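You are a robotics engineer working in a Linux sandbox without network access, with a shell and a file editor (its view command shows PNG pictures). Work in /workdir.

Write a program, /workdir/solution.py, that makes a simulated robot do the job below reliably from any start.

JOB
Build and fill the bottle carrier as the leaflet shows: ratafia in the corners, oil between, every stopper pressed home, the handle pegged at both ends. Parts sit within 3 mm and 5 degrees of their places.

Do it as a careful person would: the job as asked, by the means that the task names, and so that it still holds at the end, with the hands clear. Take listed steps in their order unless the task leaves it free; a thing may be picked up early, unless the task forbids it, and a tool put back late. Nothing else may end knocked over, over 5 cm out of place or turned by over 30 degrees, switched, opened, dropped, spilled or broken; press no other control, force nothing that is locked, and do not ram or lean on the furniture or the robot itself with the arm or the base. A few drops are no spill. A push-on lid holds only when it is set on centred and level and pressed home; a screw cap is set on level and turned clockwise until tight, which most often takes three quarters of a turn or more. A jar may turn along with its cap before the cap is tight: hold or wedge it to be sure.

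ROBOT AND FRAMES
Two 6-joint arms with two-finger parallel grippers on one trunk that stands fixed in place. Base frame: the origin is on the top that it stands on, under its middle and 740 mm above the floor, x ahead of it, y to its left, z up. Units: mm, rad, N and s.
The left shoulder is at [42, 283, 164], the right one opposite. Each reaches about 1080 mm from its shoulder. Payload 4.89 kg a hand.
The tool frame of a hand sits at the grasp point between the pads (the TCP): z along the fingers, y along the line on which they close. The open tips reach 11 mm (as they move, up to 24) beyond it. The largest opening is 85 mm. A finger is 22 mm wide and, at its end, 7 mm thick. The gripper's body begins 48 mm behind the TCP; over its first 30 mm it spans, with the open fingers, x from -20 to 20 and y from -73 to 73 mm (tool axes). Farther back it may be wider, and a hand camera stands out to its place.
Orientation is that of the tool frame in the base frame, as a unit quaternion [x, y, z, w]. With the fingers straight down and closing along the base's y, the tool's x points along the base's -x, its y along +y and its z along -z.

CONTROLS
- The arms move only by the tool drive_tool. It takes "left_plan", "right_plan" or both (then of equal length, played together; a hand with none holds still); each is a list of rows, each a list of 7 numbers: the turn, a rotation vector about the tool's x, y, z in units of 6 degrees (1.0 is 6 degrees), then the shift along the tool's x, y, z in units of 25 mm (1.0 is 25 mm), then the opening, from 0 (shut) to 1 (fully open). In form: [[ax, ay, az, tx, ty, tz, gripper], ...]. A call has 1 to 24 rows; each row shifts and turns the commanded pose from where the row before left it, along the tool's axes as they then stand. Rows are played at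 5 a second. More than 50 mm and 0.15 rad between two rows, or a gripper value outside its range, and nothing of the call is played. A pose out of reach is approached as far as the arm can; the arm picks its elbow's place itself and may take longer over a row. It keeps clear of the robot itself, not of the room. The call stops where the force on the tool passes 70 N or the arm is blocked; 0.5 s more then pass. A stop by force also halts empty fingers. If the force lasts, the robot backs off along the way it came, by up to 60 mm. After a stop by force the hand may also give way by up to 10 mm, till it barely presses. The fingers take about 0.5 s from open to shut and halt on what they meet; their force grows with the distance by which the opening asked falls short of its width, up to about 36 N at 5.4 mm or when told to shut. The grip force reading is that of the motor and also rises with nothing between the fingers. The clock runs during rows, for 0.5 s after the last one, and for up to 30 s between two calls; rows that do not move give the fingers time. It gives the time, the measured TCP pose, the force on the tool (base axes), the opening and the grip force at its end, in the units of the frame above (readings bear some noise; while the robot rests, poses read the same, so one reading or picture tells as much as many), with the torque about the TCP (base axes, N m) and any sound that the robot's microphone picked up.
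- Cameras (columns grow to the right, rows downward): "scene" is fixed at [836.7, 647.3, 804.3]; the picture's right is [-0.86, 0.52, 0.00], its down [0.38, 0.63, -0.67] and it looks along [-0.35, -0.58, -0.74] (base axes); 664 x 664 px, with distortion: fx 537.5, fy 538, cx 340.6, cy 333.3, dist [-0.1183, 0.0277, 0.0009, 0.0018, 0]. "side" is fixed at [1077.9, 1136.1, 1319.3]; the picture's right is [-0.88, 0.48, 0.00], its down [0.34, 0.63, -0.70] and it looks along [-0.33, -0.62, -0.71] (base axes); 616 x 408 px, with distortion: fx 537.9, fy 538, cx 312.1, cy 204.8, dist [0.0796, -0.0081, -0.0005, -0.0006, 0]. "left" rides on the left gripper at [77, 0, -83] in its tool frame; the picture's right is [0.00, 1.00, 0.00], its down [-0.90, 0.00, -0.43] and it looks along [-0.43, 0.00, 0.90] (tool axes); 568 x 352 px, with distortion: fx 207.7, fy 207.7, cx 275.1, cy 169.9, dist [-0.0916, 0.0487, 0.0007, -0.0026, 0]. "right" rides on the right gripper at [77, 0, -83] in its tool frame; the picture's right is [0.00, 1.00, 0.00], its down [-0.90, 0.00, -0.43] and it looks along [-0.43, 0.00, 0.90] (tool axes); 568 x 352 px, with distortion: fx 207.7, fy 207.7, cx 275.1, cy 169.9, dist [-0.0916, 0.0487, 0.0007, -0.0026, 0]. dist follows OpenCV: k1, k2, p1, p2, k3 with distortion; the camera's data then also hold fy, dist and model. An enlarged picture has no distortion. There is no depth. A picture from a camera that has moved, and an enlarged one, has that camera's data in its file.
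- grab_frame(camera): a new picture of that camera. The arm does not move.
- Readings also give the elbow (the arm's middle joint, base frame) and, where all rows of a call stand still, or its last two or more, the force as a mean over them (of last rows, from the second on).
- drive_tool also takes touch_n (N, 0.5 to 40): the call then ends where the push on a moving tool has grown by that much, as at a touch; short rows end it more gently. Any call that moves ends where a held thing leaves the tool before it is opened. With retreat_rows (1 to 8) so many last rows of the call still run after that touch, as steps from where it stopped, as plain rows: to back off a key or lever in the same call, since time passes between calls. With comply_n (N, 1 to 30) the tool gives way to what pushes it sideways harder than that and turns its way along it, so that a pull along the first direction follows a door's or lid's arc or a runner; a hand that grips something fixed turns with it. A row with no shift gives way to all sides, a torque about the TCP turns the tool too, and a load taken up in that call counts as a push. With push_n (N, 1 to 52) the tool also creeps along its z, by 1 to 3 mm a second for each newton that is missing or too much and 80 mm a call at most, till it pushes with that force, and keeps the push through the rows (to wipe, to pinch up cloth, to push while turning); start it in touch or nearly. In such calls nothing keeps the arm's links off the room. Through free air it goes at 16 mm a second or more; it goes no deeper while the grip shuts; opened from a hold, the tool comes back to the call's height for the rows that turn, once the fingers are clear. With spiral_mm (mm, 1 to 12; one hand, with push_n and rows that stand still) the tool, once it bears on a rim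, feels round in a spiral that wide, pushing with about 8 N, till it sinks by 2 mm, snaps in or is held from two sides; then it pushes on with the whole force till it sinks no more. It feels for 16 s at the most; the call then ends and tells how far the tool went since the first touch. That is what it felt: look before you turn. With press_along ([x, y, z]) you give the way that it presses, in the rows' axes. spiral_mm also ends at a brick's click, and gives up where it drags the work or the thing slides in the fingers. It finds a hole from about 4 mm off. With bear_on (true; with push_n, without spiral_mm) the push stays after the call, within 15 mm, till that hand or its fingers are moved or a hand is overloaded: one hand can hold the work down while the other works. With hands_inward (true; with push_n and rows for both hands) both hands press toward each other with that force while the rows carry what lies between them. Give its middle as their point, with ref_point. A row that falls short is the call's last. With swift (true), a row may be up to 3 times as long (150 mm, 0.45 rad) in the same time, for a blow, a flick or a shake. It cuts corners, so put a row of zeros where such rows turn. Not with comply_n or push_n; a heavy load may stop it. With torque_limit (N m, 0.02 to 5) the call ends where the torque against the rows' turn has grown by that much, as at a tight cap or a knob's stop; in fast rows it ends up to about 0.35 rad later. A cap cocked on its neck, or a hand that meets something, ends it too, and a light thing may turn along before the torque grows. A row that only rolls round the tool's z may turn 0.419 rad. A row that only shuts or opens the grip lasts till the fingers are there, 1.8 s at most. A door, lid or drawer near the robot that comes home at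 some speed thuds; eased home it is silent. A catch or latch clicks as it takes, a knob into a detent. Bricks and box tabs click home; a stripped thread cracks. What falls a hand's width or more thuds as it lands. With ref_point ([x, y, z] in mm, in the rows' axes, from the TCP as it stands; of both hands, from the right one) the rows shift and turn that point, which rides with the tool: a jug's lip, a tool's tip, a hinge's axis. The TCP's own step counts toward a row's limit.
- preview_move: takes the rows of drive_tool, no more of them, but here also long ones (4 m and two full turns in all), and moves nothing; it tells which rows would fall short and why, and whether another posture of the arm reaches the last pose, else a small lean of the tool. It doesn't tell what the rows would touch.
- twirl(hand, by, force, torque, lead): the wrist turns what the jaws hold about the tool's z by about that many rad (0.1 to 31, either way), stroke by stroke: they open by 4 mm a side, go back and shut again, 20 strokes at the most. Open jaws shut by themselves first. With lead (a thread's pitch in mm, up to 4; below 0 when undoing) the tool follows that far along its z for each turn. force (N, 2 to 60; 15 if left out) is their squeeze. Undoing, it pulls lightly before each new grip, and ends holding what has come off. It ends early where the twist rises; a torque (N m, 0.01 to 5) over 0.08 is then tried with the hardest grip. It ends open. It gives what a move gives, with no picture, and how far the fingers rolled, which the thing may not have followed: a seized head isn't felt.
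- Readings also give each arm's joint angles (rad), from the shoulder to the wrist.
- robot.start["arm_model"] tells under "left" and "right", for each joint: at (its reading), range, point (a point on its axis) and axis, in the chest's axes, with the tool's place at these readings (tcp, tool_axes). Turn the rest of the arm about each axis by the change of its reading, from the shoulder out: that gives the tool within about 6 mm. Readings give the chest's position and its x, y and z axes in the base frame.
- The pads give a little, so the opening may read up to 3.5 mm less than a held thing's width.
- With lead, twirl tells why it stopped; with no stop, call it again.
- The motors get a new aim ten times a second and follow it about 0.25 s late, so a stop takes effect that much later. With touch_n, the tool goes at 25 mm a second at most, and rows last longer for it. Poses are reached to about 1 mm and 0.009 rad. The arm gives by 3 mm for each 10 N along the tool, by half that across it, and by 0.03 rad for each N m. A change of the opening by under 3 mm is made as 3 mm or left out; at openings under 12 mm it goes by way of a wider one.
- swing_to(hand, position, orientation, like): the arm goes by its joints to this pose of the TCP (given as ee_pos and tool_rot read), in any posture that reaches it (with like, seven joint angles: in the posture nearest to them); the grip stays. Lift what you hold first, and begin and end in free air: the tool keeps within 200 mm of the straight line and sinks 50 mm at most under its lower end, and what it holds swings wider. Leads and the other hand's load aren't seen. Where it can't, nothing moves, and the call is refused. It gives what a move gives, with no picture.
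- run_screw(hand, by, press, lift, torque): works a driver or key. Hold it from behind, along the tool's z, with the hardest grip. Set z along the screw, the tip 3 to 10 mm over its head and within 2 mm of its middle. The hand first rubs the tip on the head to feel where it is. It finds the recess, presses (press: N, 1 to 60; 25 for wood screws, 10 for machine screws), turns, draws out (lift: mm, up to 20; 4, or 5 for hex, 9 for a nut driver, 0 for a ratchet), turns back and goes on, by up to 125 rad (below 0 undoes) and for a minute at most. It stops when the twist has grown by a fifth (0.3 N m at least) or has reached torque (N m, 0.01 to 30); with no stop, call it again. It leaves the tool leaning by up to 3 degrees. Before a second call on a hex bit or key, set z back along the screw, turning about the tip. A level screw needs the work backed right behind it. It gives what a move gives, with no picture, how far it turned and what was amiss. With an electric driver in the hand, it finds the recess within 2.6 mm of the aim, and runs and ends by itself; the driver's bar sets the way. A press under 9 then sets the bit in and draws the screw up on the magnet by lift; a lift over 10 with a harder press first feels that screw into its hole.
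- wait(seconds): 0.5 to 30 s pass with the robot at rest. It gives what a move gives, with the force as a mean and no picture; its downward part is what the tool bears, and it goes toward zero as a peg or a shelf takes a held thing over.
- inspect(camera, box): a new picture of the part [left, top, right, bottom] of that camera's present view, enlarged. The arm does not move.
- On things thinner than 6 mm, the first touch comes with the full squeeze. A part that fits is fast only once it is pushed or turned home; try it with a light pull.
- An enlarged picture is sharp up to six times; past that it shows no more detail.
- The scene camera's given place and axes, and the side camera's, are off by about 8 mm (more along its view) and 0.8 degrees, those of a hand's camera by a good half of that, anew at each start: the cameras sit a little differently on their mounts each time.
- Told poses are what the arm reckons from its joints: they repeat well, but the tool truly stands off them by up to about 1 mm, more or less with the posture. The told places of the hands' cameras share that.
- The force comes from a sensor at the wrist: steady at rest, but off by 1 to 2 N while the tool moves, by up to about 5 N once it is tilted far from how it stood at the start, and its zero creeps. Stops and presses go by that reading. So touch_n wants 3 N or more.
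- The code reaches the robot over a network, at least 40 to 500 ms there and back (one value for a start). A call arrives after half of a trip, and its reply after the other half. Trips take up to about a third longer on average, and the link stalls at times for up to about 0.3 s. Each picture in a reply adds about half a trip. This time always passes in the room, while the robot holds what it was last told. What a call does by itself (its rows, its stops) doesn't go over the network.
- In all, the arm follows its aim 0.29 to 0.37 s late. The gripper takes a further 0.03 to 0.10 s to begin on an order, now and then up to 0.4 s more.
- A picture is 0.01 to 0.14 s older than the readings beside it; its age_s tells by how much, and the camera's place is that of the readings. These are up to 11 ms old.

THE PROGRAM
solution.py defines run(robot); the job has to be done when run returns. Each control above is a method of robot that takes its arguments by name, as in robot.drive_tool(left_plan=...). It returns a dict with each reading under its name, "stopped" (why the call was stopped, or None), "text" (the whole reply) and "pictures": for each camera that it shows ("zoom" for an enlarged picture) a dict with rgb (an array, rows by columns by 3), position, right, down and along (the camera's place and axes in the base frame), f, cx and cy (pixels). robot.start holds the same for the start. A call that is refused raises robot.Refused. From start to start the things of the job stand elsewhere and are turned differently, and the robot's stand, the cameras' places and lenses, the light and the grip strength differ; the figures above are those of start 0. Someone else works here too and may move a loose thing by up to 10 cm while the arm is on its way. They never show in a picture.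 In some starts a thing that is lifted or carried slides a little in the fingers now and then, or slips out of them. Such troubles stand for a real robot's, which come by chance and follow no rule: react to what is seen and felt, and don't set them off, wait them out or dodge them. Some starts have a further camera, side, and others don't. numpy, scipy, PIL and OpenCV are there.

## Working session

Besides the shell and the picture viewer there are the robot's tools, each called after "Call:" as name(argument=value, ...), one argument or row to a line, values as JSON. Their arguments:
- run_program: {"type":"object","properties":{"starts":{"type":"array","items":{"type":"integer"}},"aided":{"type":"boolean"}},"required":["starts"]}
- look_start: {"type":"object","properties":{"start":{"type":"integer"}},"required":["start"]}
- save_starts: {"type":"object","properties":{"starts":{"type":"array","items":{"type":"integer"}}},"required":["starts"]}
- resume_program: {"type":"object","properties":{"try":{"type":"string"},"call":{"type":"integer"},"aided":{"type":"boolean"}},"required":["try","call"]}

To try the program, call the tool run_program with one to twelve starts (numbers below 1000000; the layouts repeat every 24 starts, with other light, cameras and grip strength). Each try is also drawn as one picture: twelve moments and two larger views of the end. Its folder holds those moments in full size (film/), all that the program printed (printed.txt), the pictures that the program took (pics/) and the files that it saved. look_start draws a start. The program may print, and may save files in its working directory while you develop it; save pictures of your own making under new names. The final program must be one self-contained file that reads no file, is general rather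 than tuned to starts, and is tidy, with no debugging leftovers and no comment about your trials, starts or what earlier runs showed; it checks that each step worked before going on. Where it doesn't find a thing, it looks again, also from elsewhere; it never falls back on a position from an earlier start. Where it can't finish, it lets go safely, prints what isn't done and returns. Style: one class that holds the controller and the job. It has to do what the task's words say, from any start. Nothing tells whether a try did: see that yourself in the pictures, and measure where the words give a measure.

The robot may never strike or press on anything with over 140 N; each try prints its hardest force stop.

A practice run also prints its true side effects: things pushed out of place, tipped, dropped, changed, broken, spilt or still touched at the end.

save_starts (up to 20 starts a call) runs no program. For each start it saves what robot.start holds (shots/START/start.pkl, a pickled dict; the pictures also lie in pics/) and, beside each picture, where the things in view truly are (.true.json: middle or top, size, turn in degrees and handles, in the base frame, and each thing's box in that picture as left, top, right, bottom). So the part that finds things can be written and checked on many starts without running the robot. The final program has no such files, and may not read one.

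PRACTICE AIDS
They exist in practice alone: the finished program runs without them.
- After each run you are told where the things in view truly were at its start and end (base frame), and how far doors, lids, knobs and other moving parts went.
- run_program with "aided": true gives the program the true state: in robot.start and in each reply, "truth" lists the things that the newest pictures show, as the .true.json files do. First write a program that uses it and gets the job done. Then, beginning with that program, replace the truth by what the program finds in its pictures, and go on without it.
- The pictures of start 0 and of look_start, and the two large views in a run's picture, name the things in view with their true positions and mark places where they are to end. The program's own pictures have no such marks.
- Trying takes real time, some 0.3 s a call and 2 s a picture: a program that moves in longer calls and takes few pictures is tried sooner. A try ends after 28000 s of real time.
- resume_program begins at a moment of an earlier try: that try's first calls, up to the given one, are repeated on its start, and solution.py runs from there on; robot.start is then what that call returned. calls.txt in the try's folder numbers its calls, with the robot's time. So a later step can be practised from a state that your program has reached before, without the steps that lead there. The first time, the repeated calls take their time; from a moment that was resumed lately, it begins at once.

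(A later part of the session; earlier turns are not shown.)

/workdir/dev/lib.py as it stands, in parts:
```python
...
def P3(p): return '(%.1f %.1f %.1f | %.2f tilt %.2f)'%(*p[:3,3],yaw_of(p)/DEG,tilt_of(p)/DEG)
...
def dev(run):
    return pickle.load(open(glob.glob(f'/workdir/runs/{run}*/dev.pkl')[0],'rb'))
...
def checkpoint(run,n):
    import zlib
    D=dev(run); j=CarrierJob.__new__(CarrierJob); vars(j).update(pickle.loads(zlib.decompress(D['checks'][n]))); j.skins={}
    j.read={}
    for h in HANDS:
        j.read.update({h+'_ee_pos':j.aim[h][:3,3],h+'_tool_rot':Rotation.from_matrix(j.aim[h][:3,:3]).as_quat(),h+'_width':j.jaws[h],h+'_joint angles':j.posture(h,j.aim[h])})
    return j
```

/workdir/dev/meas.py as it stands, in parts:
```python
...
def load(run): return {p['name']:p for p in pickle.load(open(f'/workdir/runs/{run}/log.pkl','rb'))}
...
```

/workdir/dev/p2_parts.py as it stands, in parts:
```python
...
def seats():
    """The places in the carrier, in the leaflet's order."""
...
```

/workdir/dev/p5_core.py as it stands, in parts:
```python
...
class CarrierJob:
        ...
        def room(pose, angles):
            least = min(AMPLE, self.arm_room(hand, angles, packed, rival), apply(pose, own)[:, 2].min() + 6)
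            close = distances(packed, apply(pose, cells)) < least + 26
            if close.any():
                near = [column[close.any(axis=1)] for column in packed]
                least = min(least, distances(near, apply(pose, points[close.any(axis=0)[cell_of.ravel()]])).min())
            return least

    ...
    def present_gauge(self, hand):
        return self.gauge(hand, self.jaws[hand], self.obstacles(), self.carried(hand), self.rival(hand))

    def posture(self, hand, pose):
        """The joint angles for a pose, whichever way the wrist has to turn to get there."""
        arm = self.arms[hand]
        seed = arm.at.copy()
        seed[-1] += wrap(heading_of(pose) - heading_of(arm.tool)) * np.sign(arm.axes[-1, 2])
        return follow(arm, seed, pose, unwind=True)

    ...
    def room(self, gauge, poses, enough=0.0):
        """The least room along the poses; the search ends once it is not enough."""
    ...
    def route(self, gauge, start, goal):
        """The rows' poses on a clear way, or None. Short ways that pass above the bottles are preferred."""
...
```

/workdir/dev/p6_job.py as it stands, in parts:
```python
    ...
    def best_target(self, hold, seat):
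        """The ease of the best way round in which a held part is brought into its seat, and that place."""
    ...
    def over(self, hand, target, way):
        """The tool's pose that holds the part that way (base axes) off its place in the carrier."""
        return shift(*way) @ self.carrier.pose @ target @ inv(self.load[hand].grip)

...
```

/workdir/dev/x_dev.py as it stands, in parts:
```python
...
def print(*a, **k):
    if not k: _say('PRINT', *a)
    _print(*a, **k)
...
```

View /workdir/runs/036_start72/film.png

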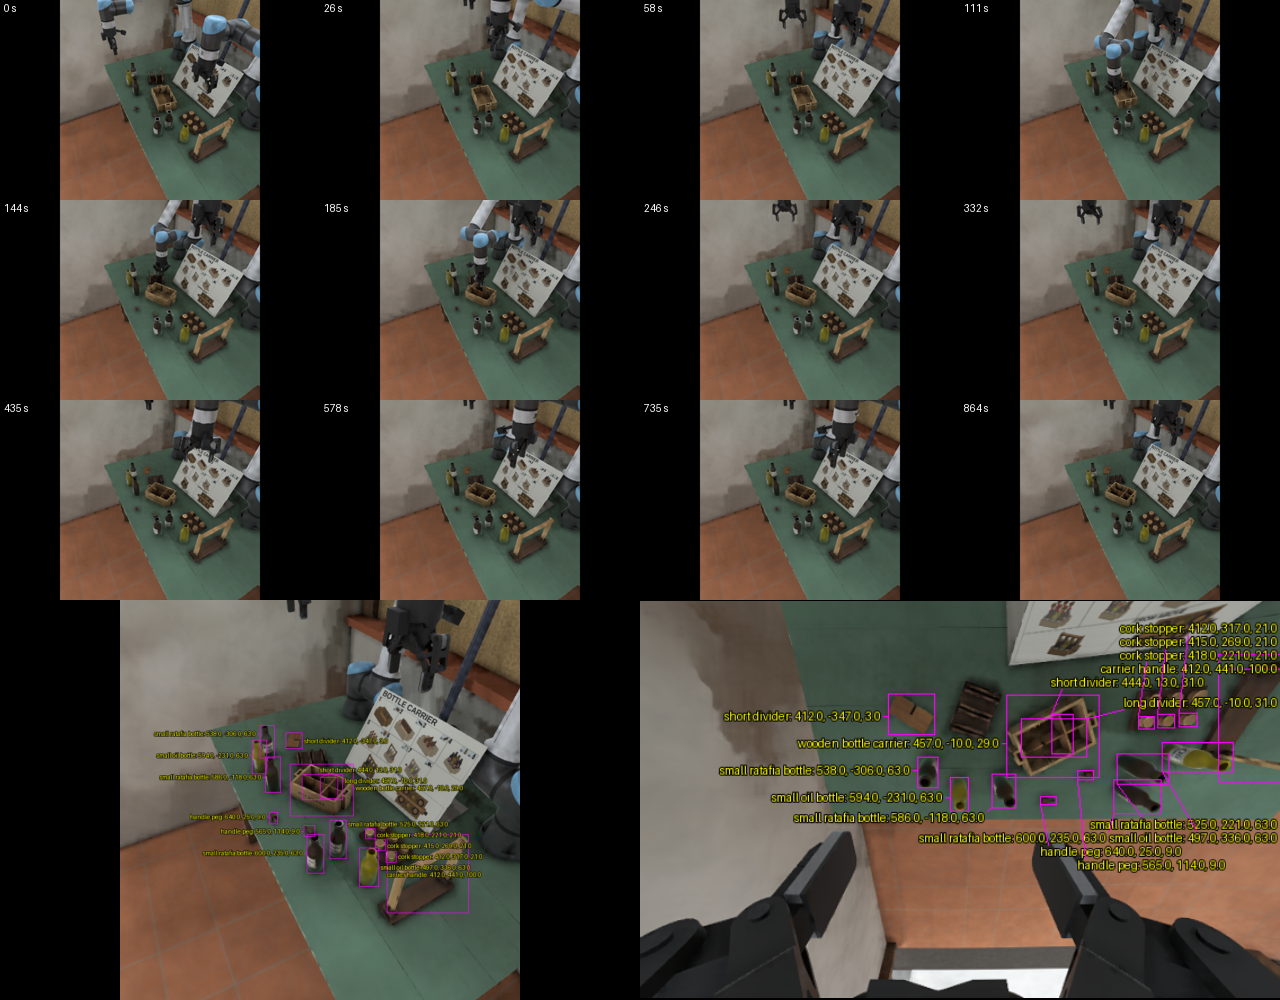

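```bash
cd /workdir && sed -n 54,66p runs/036_start72/log.txt | cut -c1-330; sed -n 78,90p runs/036_start72/calls.txt | cut -c1-400; cat > /tmp/a7.py <<'E'
exec(open('/workdir/dev/sim.py').read())
D=dev('036_start72'); print(list(D['checks']))
n=[k for k in D['checks'] if 72<k<82][0]
j=checkpoint('036_start72',n); h='right'; t=j.load[h]
seat=j.seats[1]
hold=Bag(hand=h,thing=t,grasp=t.grasp,grip=t.grip,lifted=j.aim[h]); target=j.best_target(hold,seat)[1]
g=j.present_gauge(h); R=j.route(g,j.aim[h],j.over(h,target,Z*74))
for i,p in enumerate(R): print(i,P3(p),'low %.0f'%g.lowest(p),'room %.1f'%g.room(p,j.posture(h,p)))
E
export OMP_NUM_THREADS=1 OPENBLAS_NUM_THREADS=1; python3 /tmp/a7.py
```

```text
 178.4 #72 PICK right short divider (448.2 -208.8 12.0|70.7 t0.0) heading 71 tilt 0 cpu 52
 186.7 #74   drive right {} w 22 -> 21.8 (455.8 -10.5 127.7|-60.2 t0.1) F [-0.3 -0.3 0.3]  
 193.6 #77   fit11 short divider [27] sh 0.89 n 196 d [0.3 -0.0 0.0] [0.1 0.0 0.1] (448.3 -208.5 12.0|70.9 t0.1)
 195.8 #78   settle  [-0.27 0.02 0.04] [-0.12 0.00 -0.13]
 198.0 #79   drive right {'touch_n': 6} w None -> 21.8 (440.7 -231.4 63.3|-109.3 t0.0) F [-0.2 -0.8 0.6]  
 198.0 #79   settle  [-0.11 0.18 0.14] [-0.12 0.00 -0.13]
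 199.6 #80   drive right {} w 0 -> 4.8 (440.7 -231.4 63.3|-109.3 t0.0) F [-0.4 -1.1 2.9]  
 201.8 #81 CHECK
 204.5 #82 PRINT Trouble: the short divider slipped out of the fingers
 204.5 #82 CHECK
 214.6 #85   drive left {} w 85.0 -> 85.1 (429.3 264.9 428.6|-59.8 t0.3) F [-0.1 0.0 0.4]  
 219.4 #87   drive left {} w 85.0 -> 85.1 (429.7 264.3 428.9|180.0 t0.4) F [-0.2 0.3 -0.3]  
 224.3 #89   drive left {} w 85.0 -> 85.1 (430.0 264.8 428.4|60.5 t0.3) F [0.1 -0.1 -0.2]  
78 195.8 s drive_tool
79 198.0 s drive_tool
80 199.6 s drive_tool
81 201.8 s drive_tool
82 204.5 s drive_tool
83 206.5 s drive_tool
84 209.9 s drive_tool
85 214.6 s drive_tool
86 214.7 s inspect
87 219.4 s drive_tool
88 219.6 s inspect
89 224.3 s drive_tool
90 224.4 s inspect
[0, 33, 40, 47, 55, 72, 81, 82, 130, 137, 152, 201, 247, 293]
0 (440.6 -231.2 103.9 | -109.22 tilt 0.06) low 53 room 22.0
1 (440.6 -231.2 118.4 | -109.22 tilt 0.06) low 67 room 22.0
2 (440.6 -231.2 142.5 | -109.22 tilt 0.06) low 91 room 22.0
3 (440.6 -231.2 166.6 | -109.22 tilt 0.06) low 115 room 22.0
4 (440.6 -231.2 190.6 | -109.22 tilt 0.06) low 139 room 22.0
5 (440.6 -231.2 202.7 | -109.22 tilt 0.06) low 151 room 22.0
6 (440.6 -231.2 206.3 | -109.22 tilt 0.06) low 155 room 22.0
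7 (440.2 -226.5 206.3 | -110.04 tilt 0.05) low 155 room 22.0
8 (439.3 -215.4 206.3 | -112.01 tilt 0.04) low 155 room 22.0
9 (437.8 -196.9 206.3 | -115.30 tilt 0.03) low 155 room 22.0
10 (436.4 -178.3 206.3 | -118.59 tilt 0.02) low 155 room 22.0
11 (434.9 -159.8 206.3 | -121.88 tilt 0.00) low 155 room 22.0
12 (433.4 -141.3 206.3 | -125.17 tilt 0.01) low 155 room 22.0
13 (432.0 -122.7 206.3 | -128.46 tilt 0.02) low 155 room 22.0
14 (430.5 -104.2 206.3 | -131.74 tilt 0.04) low 155 room 22.0
15 (429.0 -85.7 206.3 | -135.03 tilt 0.05) low 155 room 22.0
16 (427.5 -67.1 206.3 | -138.32 tilt 0.07) low 155 room 22.0
17 (426.1 -48.6 206.3 | -141.61 tilt 0.08) low 155 room 22.0
18 (424.6 -30.1 206.3 | -144.90 tilt 0.09) low 155 room 22.0
19 (423.1 -11.5 206.3 | -148.19 tilt 0.11) low 155 room 22.0
20 (422.4 -2.2 206.3 | -149.83 tilt 0.11) low 155 room 22.0
21 (422.2 0.5 206.3 | -150.32 tilt 0.12) low 155 room 22.0
22 (422.2 0.5 200.9 | -150.32 tilt 0.12) low 150 room 22.0
23 (422.2 0.5 188.1 | -150.32 tilt 0.12) low 137 room 22.0
24 (422.2 0.5 166.7 | -150.32 tilt 0.12) low 115 room 22.0
25 (422.2 0.5 145.2 | -150.32 tilt 0.12) low 94 room 22.0
26 (422.2 0.5 134.5 | -150.32 tilt 0.12) low 83 room 22.0
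27 (422.2 0.5 131.3 | -150.32 tilt 0.12) low 80 room 22.0
```

```bash
cd /workdir && cat > /tmp/a8.py <<'E'
import glob,re,sys
for f in sorted(glob.glob('/workdir/runs/*/log.txt')):
    L=open(f).read().split('\n'); out=[]; picks=0; fresh=False
    for l in L:
        if ' PICK ' in l: picks+=1; fresh=True; n=0
        m=re.search(r'#(\d+) +fit\d+ (long divider|short divider|bottle|cork|handle|peg) \[.*?\] sh ([\d.]+) n \d+ d \[(.*?)\] \[(.*?)\]',l)
        if 'w 0 ->' in l and fresh: n=1
        if 'touch_n' in l and 'TOU' in l and fresh and n: fresh=False
        if m and fresh and n:
            d=list(map(float,m[4].split())); r=list(map(float,m[5].split()))
            if float(m[3])>0.6 and (abs(d[0])>3 or abs(d[2])>3.5 or abs(r[1])>2.5): out.append(f'{m[2][:7]}#{m[1]}({d[0]},{d[2]},{r[1]})'); fresh=False
        if 'slipped' in l: out.append('SLIP')
    if picks>=3: print(f.split('/')[-2],picks,' '.join(out))
E
python3 /tmp/a8.py; grep -n "slipped\|left the\|thud\|heard" runs/036_start72/log.txt | head; grep -n -B12 "did not close" runs/036_start27/log.txt | cut -c1-200;  grep -n -A40 "did not close" runs/036_start27/log.txt | grep "STOCK\|PICK"| cut -c1-200
```

```text
012_start3 10 
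013_start3 6 
022_start3 4 
024_start0 3 short d#91(7.0,6.0,6.2)
024_start1 5 
024_start15 12 
024_start2 5 
024_start5 8 short d#97(0.8,-0.6,3.1)
029_start11 19 short d#263(-4.5,-0.4,-0.4) bottle#286(-2.0,3.6,-0.4) bottle#384(-2.6,3.7,-0.6)
029_start3 19 
032_start25 3 long di#101(-0.5,0.1,-4.3)
033_start48 20 
033_start49 25 
033_start50 20 short d#90(1.6,-0.6,5.1)
033_start56 19 bottle#248(1.6,-0.4,-4.1)
033_start58 19 
033_start63 23 bottle#274(0.2,3.8,-0.1) handle#426(-3.7,1.2,5.9)
036_start27 22 
036_start28 18 short d#75(0.5,0.2,5.2)
036_start29 19 
036_start72 4 SLIP
036_start73 21 
036_start87 9 
62: 204.5 #82 PRINT Trouble: the short divider slipped out of the fingers
356-1163.3 #424   drive left {'touch_n': 6} w None -> 17.6 (438.9 37.5 183.5|92.6 t1.9) F [0.3 0.0 0.9] stopped in row 12 (left hand): TOU 
357-1163.3 #424   slide_in True short 0.83
358-1165.3 #425   drive left {} w 30 -> 30.4 (438.8 37.6 183.4|92.6 t1.9) F [0.0 -0.1 -0.3]  
359-1168.3 #426 CHECK
360-1168.3 #426 PICK left peg (615.7 34.2 9.0|89.6 t0.0) heading 90 tilt 24 cpu 163
361-1179.6 #429   drive left {} w 32 -> 30.4 (438.5 37.0 253.6|92.6 t1.9) F [-0.4 0.3 -1.1]  
362-1189.7 #432   fit97 peg [89] sh 0.87 n 110 d [0.4 1.3 0.0] [0.0 0.0 0.7] (614.4 34.7 9.0|90.3 t0.0)
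363-1192.8 #433   settle  [-0.18 -0.38 -0.08] [-0.20 0.08 -0.21]
364-1195.4 #434   drive left {'touch_n': 6} w None -> 30.4 (614.4 20.6 27.9|-89.8 t24.1) F [-0.6 0.0 1.1]  
365-1195.4 #434   settle  [-0.31 -0.08 -0.13] [-0.18 0.06 -0.13]
366-1197.3 #435   drive left {} w 0 -> 0.0 (614.3 20.7 27.8|-89.4 t24.1) F [-0.5 -0.1 0.6]  
367-1199.2 #436   drive left {} w 32 -> 31.9 (614.3 20.7 27.8|-89.2 t24.1) F [-0.7 0.0 0.9]  
368:1199.2 #436 PRINT Trouble: the fingers did not close on the peg
382-1274.5 #463 STOCK True leafle(296.9 -59.7 0.0|6.9 t0.0) carrie(438.9 37.5 0.0|92.7 t0.0) peg(642.9 -42.4 9.0|83.4 t0.0) peg(560.5 100.5 9.0|98.6 t0.0)
384-1274.5 #463 PICK left peg (642.9 -42.4 9.0|83.4 t0.0) heading 83 tilt 24 cpu 177
403-1355.6 #490 PICK left peg (560.5 100.5 9.0|98.6 t0.0) heading -171 tilt 0 cpu 183
```

```bash
cd /workdir; ls; ls dev; wc -l dev/p*_*.py solution.py; ls runs | tail -12
```

```text
__pycache__
dev
pics
runs
shots
solution.py
start0
ed.py
lay.py
lib.py
meas.py
mk.sh
mont.py
p1_geom.py
p2_parts.py
p3_vision.py
p4_search.py
p5_core.py
p6_job.py
probe_lib.py
res.py
shares.py
show.py
sim.py
worlds.pkl
worlds.py
x_collect.py
x_dev.py
   224 dev/p1_geom.py
   272 dev/p2_parts.py
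   160 dev/p3_vision.py
   173 dev/p4_search.py
   385 dev/p5_core.py
   591 dev/p6_job.py
    47 dev/probe_lib.py
  1884 solution.py
  3736 total
033_start50
033_start56
033_start58
033_start63
034_start49
035_start49
036_start27
036_start28
036_start29
036_start72
036_start73
036_start87
```

```bash
cd /workdir; cat dev/p1_*.py dev/p2_*.py
```

```text
"""Builds and fills the bottle carrier: dividers, bottles, stoppers, handle, pegs.

Lengths are in mm, angles in rad, forces in N. A pose is a 4 x 4 matrix.
"""
import heapq
from itertools import islice
from types import SimpleNamespace as Bag

import cv2
import numpy as np
from scipy import ndimage, optimize
from scipy.spatial.transform import Rotation

X, Y, Z = np.eye(3)
DEG = np.pi / 180
HANDS = ("left", "right")


# ---------------------------------------------------------------- poses

def shift(x=0.0, y=0.0, z=0.0):
    pose = np.eye(4)
    pose[:3, 3] = x, y, z
    return pose


def turn(rotvec):
    pose = np.eye(4)
    pose[:3, :3] = cv2.Rodrigues(np.asarray(rotvec, float))[0]
    return pose


def nudge(step):
    """The pose of a step [shift, rotation vector]."""
    return shift(*step[:3]) @ turn(step[3:])


def step_of(pose):
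    return np.r_[pose[:3, 3], Rotation.from_matrix(pose[:3, :3]).as_rotvec()]


def inv(pose):
    back = np.eye(4)
    back[:3, :3] = pose[:3, :3].T
    back[:3, 3] = -pose[:3, :3].T @ pose[:3, 3]
    return back


def apply(pose, points):
    return np.asarray(points, float) @ pose[:3, :3].T + pose[:3, 3]


def flat(x, y, yaw=0.0, z=0.0):
    return shift(x, y, z) @ turn(Z * yaw)


def yaw_of(pose):
    return np.arctan2(pose[1, 0], pose[0, 0])


def tilt_of(pose):
    return np.arccos(np.clip(abs(pose[2, 2]), 0, 1))


def wrap(angle, period=2 * np.pi):
    return (angle + period / 2) % period - period / 2


def unit(v):
    return v / np.maximum(np.linalg.norm(v, axis=-1, keepdims=True), 1e-9)


def apart(a, b):
    """The distance of two poses, seen from above."""
    return np.linalg.norm(a[:2, 3] - b[:2, 3])


def unlike(a, b):
    """How much two poses differ, a turn counting as the way of a point 100 mm out."""
    step = step_of(inv(a) @ b)
    return np.linalg.norm(step[:3]) + 100 * np.linalg.norm(step[3:])


def hand_pose(point, heading=0.0, lean=0.0):
    """Fingers down at point, the camera facing the heading; lean swings the fingers that way."""
    return flat(point[0], point[1], heading, point[2]) @ turn(Y * (np.pi - lean))


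def heading_of(tool):
    return np.arctan2(-tool[0, 1], tool[1, 1])


CAMERA = shift(77, 0, -83) @ turn(Y * -25.5 * DEG) @ turn(Z * np.pi / 2)


def camera_pose(picture):
    axes = np.array([picture[k] for k in ("right", "down", "along")], float).T
    u, _, vt = np.linalg.svd(axes)
    pose = shift(*picture["position"])
    pose[:3, :3] = u @ vt
    return pose


# ---------------------------------------------------------------- solids

def block(x0, x1, y0, y1, z0, z1):
    """A box: the pose of its middle, its half sizes, and that it is not round."""
    lo, hi = np.array([x0, y0, z0], float), np.array([x1, y1, z1], float)
    return shift(*(lo + hi) / 2), abs(hi - lo) / 2, False


def drum(radius, z0, z1):
    return block(-radius, radius, -radius, radius, z0, z1)[:2] + (True,)


def placed(pose, blocks):
    return [(pose @ frame, half, is_round) for frame, half, is_round in blocks]


def pack(blocks):
    """Blocks as arrays of their axes, middles, half sizes and roundness."""
    frames, halves, is_round = (np.array(column) for column in zip(*blocks))
    return frames[:, :3, :3], frames[:, :3, 3], halves, is_round


def distances(packed, points):
    """The signed distance from each packed block to each point."""
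    axes, middles, halves, is_round = packed
    local = abs((points[None] - middles[:, None]) @ axes)
    local[is_round, :, :2] = np.linalg.norm(local[is_round, :, :2], axis=2, keepdims=True) * [1, 0]
    out = local - halves[:, None]
    return np.linalg.norm(np.maximum(out, 0), axis=2) + np.minimum(out.max(axis=2), 0)


def distance_to(blocks, points):
    return distances(pack(blocks), points).min(axis=0)


def gap(some, others):
    """The least distance between two sets of spheres, each given as middles and radii."""
    return (np.linalg.norm(some[0][:, None] - others[0], axis=2) - some[1][:, None] - others[1]).min()


def hidden(eye, points, blocks):
    """Which of the points lie behind a block."""
    if not blocks or not len(points):
        return np.zeros(len(points), bool)
    axes, middles, halves, is_round = pack(blocks)
    origin = (eye - middles)[:, None] @ axes
    way = unit(points - eye)[None] @ axes
    way[abs(way) < 1e-9] = 1e-9
    a, b = (-halves[:, None] - origin) / way, (halves[:, None] - origin) / way
    enter, leave = np.minimum(a, b), np.maximum(a, b)
    o, w = origin[is_round, :, :2], way[is_round, :, :2]
    nearest = -(o * w).sum(2) / (w * w).sum(2)
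    room = halves[is_round, :1] ** 2 - ((o + w * nearest[..., None]) ** 2).sum(2)
    chord = np.sqrt(np.maximum(room, 0) / (w * w).sum(2))
    enter[is_round, :, :2], leave[is_round, :, :2] = (nearest - chord)[..., None], (nearest + chord)[..., None]
    enter, leave = enter.max(axis=2), leave.min(axis=2)
    return ((leave > enter + 0.5) & (leave > 5) & (enter < np.linalg.norm(points - eye, axis=1) - 2)).any(axis=0)


def skin(blocks, pitch):
    """Points all over the blocks' surfaces."""
    points = []
    for frame, half, is_round in blocks:
        ticks = [np.linspace(-1, 1, int(2 * h / pitch) + 2) for h in half]
        grid = np.stack(np.meshgrid(*ticks), -1).reshape(-1, 3)
        grid = grid[abs(grid).max(axis=1) > 0.999]
        if is_round:
            grid[:, :2] = unit(grid[:, :2]) * abs(grid[:, :2]).max(axis=1, keepdims=True)
        points.append(apply(frame, grid * half))
    return np.vstack(points)


# ---------------------------------------------------------------- edges
# An edge sample is a row: point, direction, the normals of its two faces, and
# whether it shows also where both faces are seen.

def ridge(a, b, normal1, normal2, pitch, sharp=True):
    a, b = np.asarray(a, float), np.asarray(b, float)
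    count = max(1, round(np.linalg.norm(b - a) / pitch))
    points = a + (b - a) * ((np.arange(count) + 0.5) / count)[:, None]
    return np.c_[points, np.tile(np.r_[unit(b - a), normal1, normal2, sharp], (count, 1))]


def edges_of(blocks, pitch):
    """The outer edges of blocks that are joined to one body."""
    rows = []
    for frame, half, _ in blocks:
        for along, first, second in ((X, Z, Y), (Y, Z, X), (Z, X, Y)):
            for n1, n2 in ((first * i, second * j) for i in (1, -1) for j in (1, -1)):
                middle = frame[:3, 3] + (n1 + n2) * half
                n1, n2 = (n2, n1) if n1[2] < 0 else (n1, n2)
                rows.append(ridge(middle - along * half, middle + along * half, n1, n2, pitch, n1[2] > 0))
    rows = np.vstack(rows)
    aside = (rows[:, 6:9] - rows[:, 9:12]) * 0.3
    return rows[(distance_to(blocks, rows[:, :3] + aside) > 0) & (distance_to(blocks, rows[:, :3] - aside) > 0)]


def lathe(profile, pitch, sharp=(), facets=48):
    """The edges of a profile [(radius, z), ...], listed from below, that is turned about z."""
    profile = np.array(profile, float)
    slopes = unit(np.diff(profile, axis=0))
    normals = np.c_[slopes[:, 1], np.zeros(len(slopes)), -slopes[:, 0]]
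    points = np.c_[profile[:, 0], np.zeros(len(profile)), profile[:, 1]]
    half = turn(Z * np.pi / facets)[:3, :3]
    rows = [ridge(points[i], points[i + 1], half @ n, half.T @ n, pitch, False)
            for i, n in enumerate(normals) if abs(n[2]) < 0.6]
    rows += [np.r_[points[i], Y, normals[i], normals[i - 1], i in sharp][None] for i in range(1, len(normals))]
    return np.vstack([moved(turn(Z * 2 * np.pi * k / facets), np.vstack(rows)) for k in range(facets)])


def ring(radius, facets=48):
    """The edge of a hole in a face that looks along z."""
    row = np.r_[X * radius, Y, Z, -X, True][None]
    return np.vstack([moved(turn(Z * 2 * np.pi * k / facets), row) for k in range(facets)])


def moved(pose, edges):
    turned = (edges[:, :12].reshape(-1, 4, 3) @ pose[:3, :3].T).reshape(-1, 12)
    return np.c_[turned[:, :3] + pose[:3, 3], turned[:, 3:], edges[:, 12]]


# ---------------------------------------------------------------- the parts
# Each part's origin is under its middle; a peg's is in the middle of its head.

SIDES = (1, -1)
RIM, FLOOR, CELL = 58.0, 6.0, 53.0
SOCKET_FACE, SOCKET_FLOOR, HOLE_HEIGHT = 99.7, 12.0, 36.0
BOTTLE_HEIGHT, CORK_HEIGHT, SHANK = 125.0, 29.0, 14.0
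HANDLE_HEIGHT, BAR_HEIGHT, BAR_RADIUS = 175.0, 163.0, 9.0
PIN_TIP = 30.0
ALONG_X = turn(Y * np.pi / 2)

BRIGHT = (1.0, 0.0, 0.0)
REDDER = (0.7, -1.0, 0.0)


def shape(blocks, edges, tone=None):
    """Tone is the mix of red, green and blue in which the part stands out from what is behind it."""
    return Bag(blocks=blocks, edges=edges, tone=tone, skin=skin(blocks, 12))


def boxy(blocks, pitch, tone=None):
    return shape(blocks, edges_of(blocks, pitch), tone)


def carrier_shape():
    blocks = [block(-85, 85, -58.5, 58.5, 0, FLOOR)]
    for s in SIDES:
        blocks += [block(-85, 85, s * 50.5, s * 58.5, 0, RIM), block(s * 77, s * 85, -50.5, 50.5, 0, RIM),
                   block(s * 93.6, s * SOCKET_FACE, -18.4, 18.4, 0, RIM)]
        blocks += [block(s * 85, s * 93.6, t * 11.4, t * 18.4, 0, RIM) for t in SIDES]
    edges = edges_of(blocks, 2.5)
    return shape(blocks, edges[edges[:, 2] > 10], BRIGHT)


def divider_shape(half_length, slots, slots_up):
    cuts = [-half_length] + [x + s * 2.9 for x in slots for s in (-1, 1)] + [half_length]
    whole, cut = ((0, 25), (25, 50)) if slots_up else ((25, 50), (0, 25))
    blocks = [block(-half_length, half_length, -2.5, 2.5, *whole)]
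    return boxy(blocks + [block(a, b, -2.5, 2.5, *cut) for a, b in zip(cuts[::2], cuts[1::2])], 1.5)


def bottle_shape():
    profile = [(0, 0), (20, 0), (22.1, 2.5), (21.9, 70), (20.6, 78), (16.5, 87), (12.2, 94), (11, 99),
               (11, 117), (12.5, 118.5), (12.5, 124.3), (11.8, 125), (0, 125)]
    edges = np.vstack([lathe(profile, 3), moved(shift(z=123.9), ring(8.35))])
    return shape([drum(22, 0, 74), drum(18, 74, 90), drum(12.5, 90, BOTTLE_HEIGHT)], edges)


def cork_shape():
    head = [(0, SHANK), (13.5, SHANK), (13.5, 27.5), (12.05, CORK_HEIGHT), (0, CORK_HEIGHT)]
    return shape([drum(8.3, 0, SHANK), drum(13.5, SHANK, 27.5)], lathe(head, 2, sharp=(2, 3)))


def handle_shape():
    legs = [block(s * 85.3, s * 93.3, -11, 11, 0, HANDLE_HEIGHT) for s in SIDES]
    bar = shift(z=BAR_HEIGHT) @ ALONG_X
    edges = np.vstack([edges_of(legs, 2.5), moved(bar, lathe([(BAR_RADIUS, -83), (BAR_RADIUS, 83)], 4))])
    return shape(legs + placed(bar, [drum(BAR_RADIUS, -85.3, 85.3)]), edges)


def peg_shape():
    """The head is a cube with bevelled edges; the pin points along x."""
    rows = [moved(ALONG_X, lathe([(3.5, 9.5), (3.5, PIN_TIP - 3), (2, PIN_TIP), (0, PIN_TIP)], 1, facets=32))]
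    faces = [s * axis for axis in (X, Y, Z) for s in SIDES]
    for face, next_face in ((a, b) for a in faces for b in faces if a @ b == 0):
        middle, along = face * 9 + next_face * 7.5, np.cross(face, next_face) * 7.5
        rows.append(ridge(middle - along, middle + along, face, unit(face + next_face), 1, False))
    return shape([block(-9, 9, -9, 9, -9, 9)] + placed(ALONG_X, [drum(3.5, 9, PIN_TIP)]), np.vstack(rows))


def leaflet_shape():
    """The origin is in the middle of the sheet's foot; it faces along x."""
    slope, sheet = turn(Y * -30 * DEG), [block(-6, 0, -210, 210, 0, 302)]
    stand = [block(-215, -5, -210, 210, 0, 8), block(-150, -80, -170, 170, 0, 130)]
    return shape(placed(slope, sheet) + stand, moved(slope, edges_of(sheet, 5)), BRIGHT)


SHAPES = {
    "carrier": carrier_shape(),
    "long divider": divider_shape(76.6, (-CELL / 2, CELL / 2), True),
    "short divider": divider_shape(50.1, (0,), False),
    "bottle": bottle_shape(),
    "cork": cork_shape(),
    "handle": handle_shape(),
    "peg": peg_shape(),
    "leaflet": leaflet_shape(),
    "rack": boxy([block(-46, 46, -23, 23, 0, 12), block(-41, 41, -10, 10, 12, 24)], 3),
    "tray": boxy([block(-24, 24, -24, 24, 0, 18)], 3),
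    "stand": boxy([block(-105, 105, -32, 32, 0, 12)] + [block(s * 79, s * 100, -17, 17, 12, 30) for s in SIDES], 3),
}


MOUTH = Bag(blocks=[], tone=None, edges=np.vstack([moved(shift(z=BOTTLE_HEIGHT - 0.9), ring(8.4)),
                                                   moved(shift(z=BOTTLE_HEIGHT), ring(12.1))]))

# A peg's hole, about the place of the peg.
HOLE = Bag(blocks=[], tone=None, edges=moved(shift(x=9) @ inv(ALONG_X), ring(3.85)))


def seats():
    """The places in the carrier, in the leaflet's order."""
    cells = [(x, y) for x in (0, CELL, -CELL) for y in (CELL / 2, -CELL / 2)]
    places = [("long divider", flat(0, 0, 0, FLOOR))]
    places += [("short divider", flat(s * CELL / 2, 0, np.pi / 2, FLOOR)) for s in SIDES]
    places += [("bottle", flat(x, y, 0, FLOOR)) for x, y in cells]
    places += [("cork", flat(x, y, 0, FLOOR + BOTTLE_HEIGHT - SHANK)) for x, y in cells]
    places += [("handle", flat(0, 0, 0, SOCKET_FLOOR))]
    places += [("peg", flat(s * (SOCKET_FACE + 9), 0, np.pi * (s > 0), HOLE_HEIGHT)) for s in SIDES]
    return [Bag(kind=kind, pose=pose, oil=kind == "bottle" and pose[0, 3] == 0, part=None, pressed=False)
            for kind, pose in places]


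def handling(grasps, hover, lookout, entry, turns, loose, held):
    """How a part is taken and put.

    hover: the height of the last look before it is taken; lookout and entry: where it is held, off its
    place, for a look at the carrier and before it goes in; turns: in how many turns about z it fits
    there; loose and held: how far (mm, degrees) it may be from where it is expected, on the table and
    in the fingers.
    """
    scale = np.array([1, 1, 1, DEG, DEG, DEG])
    return Bag(grasps=grasps, hover=hover, lookout=lookout, entry=entry, loose=loose * scale, held=held * scale,
               turns=[turn(Z * 2 * np.pi * k / turns) for k in range(turns)])


def pinches(points, headings, thick, opening, leans=(0,), rolls=(0,), depth=0.0, floor=-np.inf, flaw=0.0):
    """Grasps that put the tips of the shut fingers that deep beyond one of the points; angles in degrees.

    Leaning fingers are raised until their lower corners are above the floor. The flaw counts against a grasp.
    """
    return [Bag(pose=hand_pose((x, y, max(z, floor + 11 * abs(np.sin(lean * DEG)))), heading * DEG)
                @ turn(X * roll * DEG) @ turn(Y * -lean * DEG) @ shift(z=depth - tip_reach(thick)),
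                thick=thick, opening=opening, flaw=flaw)
            for x, y, z in points for roll in rolls for lean in leans for heading in headings]


# ---------------------------------------------------------------- the robot

POST = [drum(54, 0, 50), drum(32, 50, 100), block(-115, 64, -30, 30, 82, 118)] + placed(
    shift(z=110) @ turn(Y * -15 * DEG), [block(-20, 20, -20, 20, 0, 700)])


def walls(table_front, window_behind):
    """The window wall with its sill and the side wall. The robot has the window in its back, or across the table."""
    blocks = [block(-500, -218, -900, 900, 0, 1200), block(-300, -117, -900, 900, 0, 300),
              block(-300, -107, -900, 900, 245, 305), block(-400, 900, -1100, -860, 0, 1200)]
    return placed(shift(np.clip(table_front - 703, -48, 0)) if window_behind else flat(618, 0, np.pi), blocks)


def tip_reach(width):
    """How far the fingertips stand beyond the TCP."""
    return 24.3 - 57.15 + np.sqrt(57.15 ** 2 - (width / 2 - 6.5) ** 2)


def hand_blocks(width):
    h, t = width / 2, tip_reach(width)
    blocks = [block(-20, 20, -min(78, 63 + width / 5), min(78, 63 + width / 5), -97, min(-48, t - 72)),
              drum(38, -142, -97), block(-57, -30, -25, 25, -126, -80)]
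    for s in SIDES:
        blocks += [block(-11, 11, s * h, s * (h + 7), t - 38, t),
                   block(-12.5, 12.5, s * (h + 7), s * (h + 12.5), t - 40, t - 7),
                   block(-15, 15, s * h, s * (h + 34), t - 56, t - 39),
                   block(-19.5, 19.5, s * h * 0.6, s * min(78, h + 44), t - 72, t - 56)]
    return blocks


CAMERA_BODY = [block(38, 98, -19, 19, -126, -81)]


def pad_shape():
    """The edges of the open pads, as their hand's camera sees them."""
    rows = []
    for s in SIDES:
        inner, outer = s * 42.75, s * 49.45
        rows += [ridge((x, y, -22), (x, y, 6), n1, n2, 0.8)
                 for x, y, n1, n2 in ((-11, inner, -s * Y, -X), (11, inner, -s * Y, X), (11, outer, X, s * Y))]
        rows += [ridge((11, s * 43.8, z), (11, s * 47.6, z), X, Z * np.sign(z), 0.25) for z in (7.95, -26.4)]
        rows.append(ridge((-7, inner, 11.1), (7, inner, 11.1), -s * Y, Z, 0.4))
    return Bag(blocks=[], edges=np.vstack(rows), tone=None)


PADS = pad_shape()


def arm_spheres(model):
    """Spheres round an arm's links at the model's joint readings: link, middle and radius."""
    p, axis = np.array(model["point"], float), np.array(model["axis"], float)
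    aside, tool_z = unit(p[1] - p[0]), np.array(model["tool_axes"][2], float)
    elbow, wrist = p[3] + aside * 131, p[6] - tool_z * 100
    links = [(0, p[0] - Z * 120, p[0] + Z * 20, 66), (0, p[0], p[1] + aside * 20, 62), (1, p[1], elbow, 53),
             (3, elbow + aside * 10, p[3], 58), (3, p[3], p[4], 65), (4, p[4] - aside * 20, p[5], 48),
             (4, p[5] - unit(wrist - p[5]) * 20, wrist, 48), (5, wrist - tool_z * 20, p[6], 44)]
    rows = [np.r_[link, a + (b - a) * t, radius] for link, a, b, radius in links
            for t in np.linspace(0, 1, int(np.linalg.norm(b - a) / 30) + 2)]
    return np.array(rows)


HAND_SPHERES = np.array([[0, 0, -110, 48], [70, 0, -100, 36], [0, 45, -65, 38], [0, -45, -65, 38],
                         [0, 30, -10, 32], [0, -30, -10, 32]], float)


def link_poses(arm, angles):
    """How each link has moved from where the model has it."""
    poses, pose = [], np.eye(4)
    for point, axis, angle in zip(arm.points, arm.axes, angles - arm.at):
        joint = turn(axis * angle)
        joint[:3, 3] = point - joint[:3, :3] @ point
        pose = pose @ joint
        poses.append(pose)
    return np.array(poses)


def follow(arm, angles, goal, unwind=False):
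    """The joint angles near the given ones that put the tool at the goal, or None."""
    for _ in range(30 if unwind else 8):
        poses = link_poses(arm, angles)
        tool = poses[-1] @ arm.tool
        error = np.r_[goal[:3, 3] - tool[:3, 3], 200 * cv2.Rodrigues(goal[:3, :3] @ tool[:3, :3].T)[0].ravel()]
        if np.linalg.norm(error) < 1.0:
            angles = np.r_[angles[:-1], wrap(angles[-1])] if unwind else angles
            inside = (angles >= arm.range[:, 0] + 0.05) & (angles <= arm.range[:, 1] - 0.05)
            return angles if np.all(inside | ~arm.axes.any(axis=1)) else None
        axes = (poses[:, :3, :3] @ arm.axes[..., None])[..., 0]
        points = (poses[:, :3, :3] @ arm.points[..., None])[..., 0] + poses[:, :3, 3]
        slope = np.c_[np.cross(axes, tool[:3, 3] - points), 200 * axes].T
        step = slope.T @ np.linalg.solve(slope @ slope.T + 25 * np.eye(6), error)
        angles = angles + step / max(1.0, abs(step[:-1]).max() / 0.4)
    return None


def line(start, goal, pace=45.0, swing=0.13, laps=0, ease=False):
    """Poses on the straight way to the goal, one for each row; laps picks the way round."""
    spin = wrap(heading_of(goal) - heading_of(start)) + 2 * np.pi * laps
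    rest = step_of(inv(start) @ turn(Z * -spin) @ goal)[3:]
    way = goal[:3, 3] - start[:3, 3]
    count = max(1, int(np.ceil(max(np.linalg.norm(way) / pace, (abs(spin) + np.linalg.norm(rest)) / swing))))
    speeds = np.r_[0.25, 0.6, np.ones(count - 1), 0.5, 0.15] if ease else np.ones(count)
    poses = []
    for t in np.cumsum(speeds) / speeds.sum():
        pose = turn(Z * spin * t) @ start @ turn(rest * t)
        pose[:3, 3] = start[:3, 3] + way * t
        poses.append(pose)
    return poses


def board_pinches(places, flaw=0.0):
    return (pinches([(x, 0, 27) for x in places], BOTH_WAYS, 5, 22, flaw=flaw)
            + pinches([(x, 0, 33) for x in places], BOTH_WAYS, 5, 22, (15, -15, 28, -28, 40, -40), flaw=flaw))


BOTH_WAYS = (0, 180)
HANDLING = {
    "carrier": handling(pinches([(0, s * 54.5, 36) for s in SIDES], BOTH_WAYS, 8, 26), 150, None, None, 1,
                        (8, 8, 0, 0, 0, 4), (6, 2, 6, 3, 3, 2)),
    "long divider": handling(board_pinches([0]) + board_pinches((49, -49), 25), 90, Z * 74, Z * 74, 2,
                             (8, 8, 0, 2, 0, 5), (9, 0.7, 9, 0, 8, 0.7)),
    "short divider": handling(board_pinches((24, -24)), 70, Z * 74, Z * 74, 2,
                              (8, 8, 0, 2, 0, 5), (9, 0.7, 9, 0, 8, 0.7)),
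    "bottle": handling(pinches([(0, 0, 121)], range(0, 360, 30), 25, 42, (0, 22, -25, -45), depth=21), 70, Z * 143, Z * 143, 12,
                       (8, 8, 0, 0, 0, 0), (6, 0.7, 8, 1, 6, 0)),
    "cork": handling(pinches([(0, 0, 16.5)], range(0, 360, 20), 27, 38, (0, 22, -22, -40), floor=14), 70, Z * 50, Z * 50, 12,
                     (8, 8, 0, 0, 0, 0), (5, 0.7, 4, 0, 6, 0)),
    "handle": handling(pinches([(0, 0, BAR_HEIGHT)], BOTH_WAYS, 18, 50, (0, 18, -18, 33, -33), (0, 22, -22, 42, -42), 15), 90,
                       Z * 150, Z * 68, 2, (12, 12, 0, 7, 0, 5), (9, 0.7, 6, 6, 5, 1)),
    "peg": handling(pinches([(-4, 0, -3)], [0], 18, 32, [24]), 60, X * -50 + Z * 130, X * -36, 1,
                    (8, 8, 0, 0, 0, 25), (0, 0.7, 5, 0, 10, 2)),
}
# Grasps that serve to move a peg, though not to put it in: across its head, or end to end.
PEG_PINCHES = (pinches([(0, 0, -3)], BOTH_WAYS, 18, 32, (0, 20, -20, 35, -35, -50), floor=-7.5)
               + pinches([(10.5, 0, -4)], (90, 270), 39, 51, (0, 20, -20, 33, -33, -45), floor=-7.5))
```

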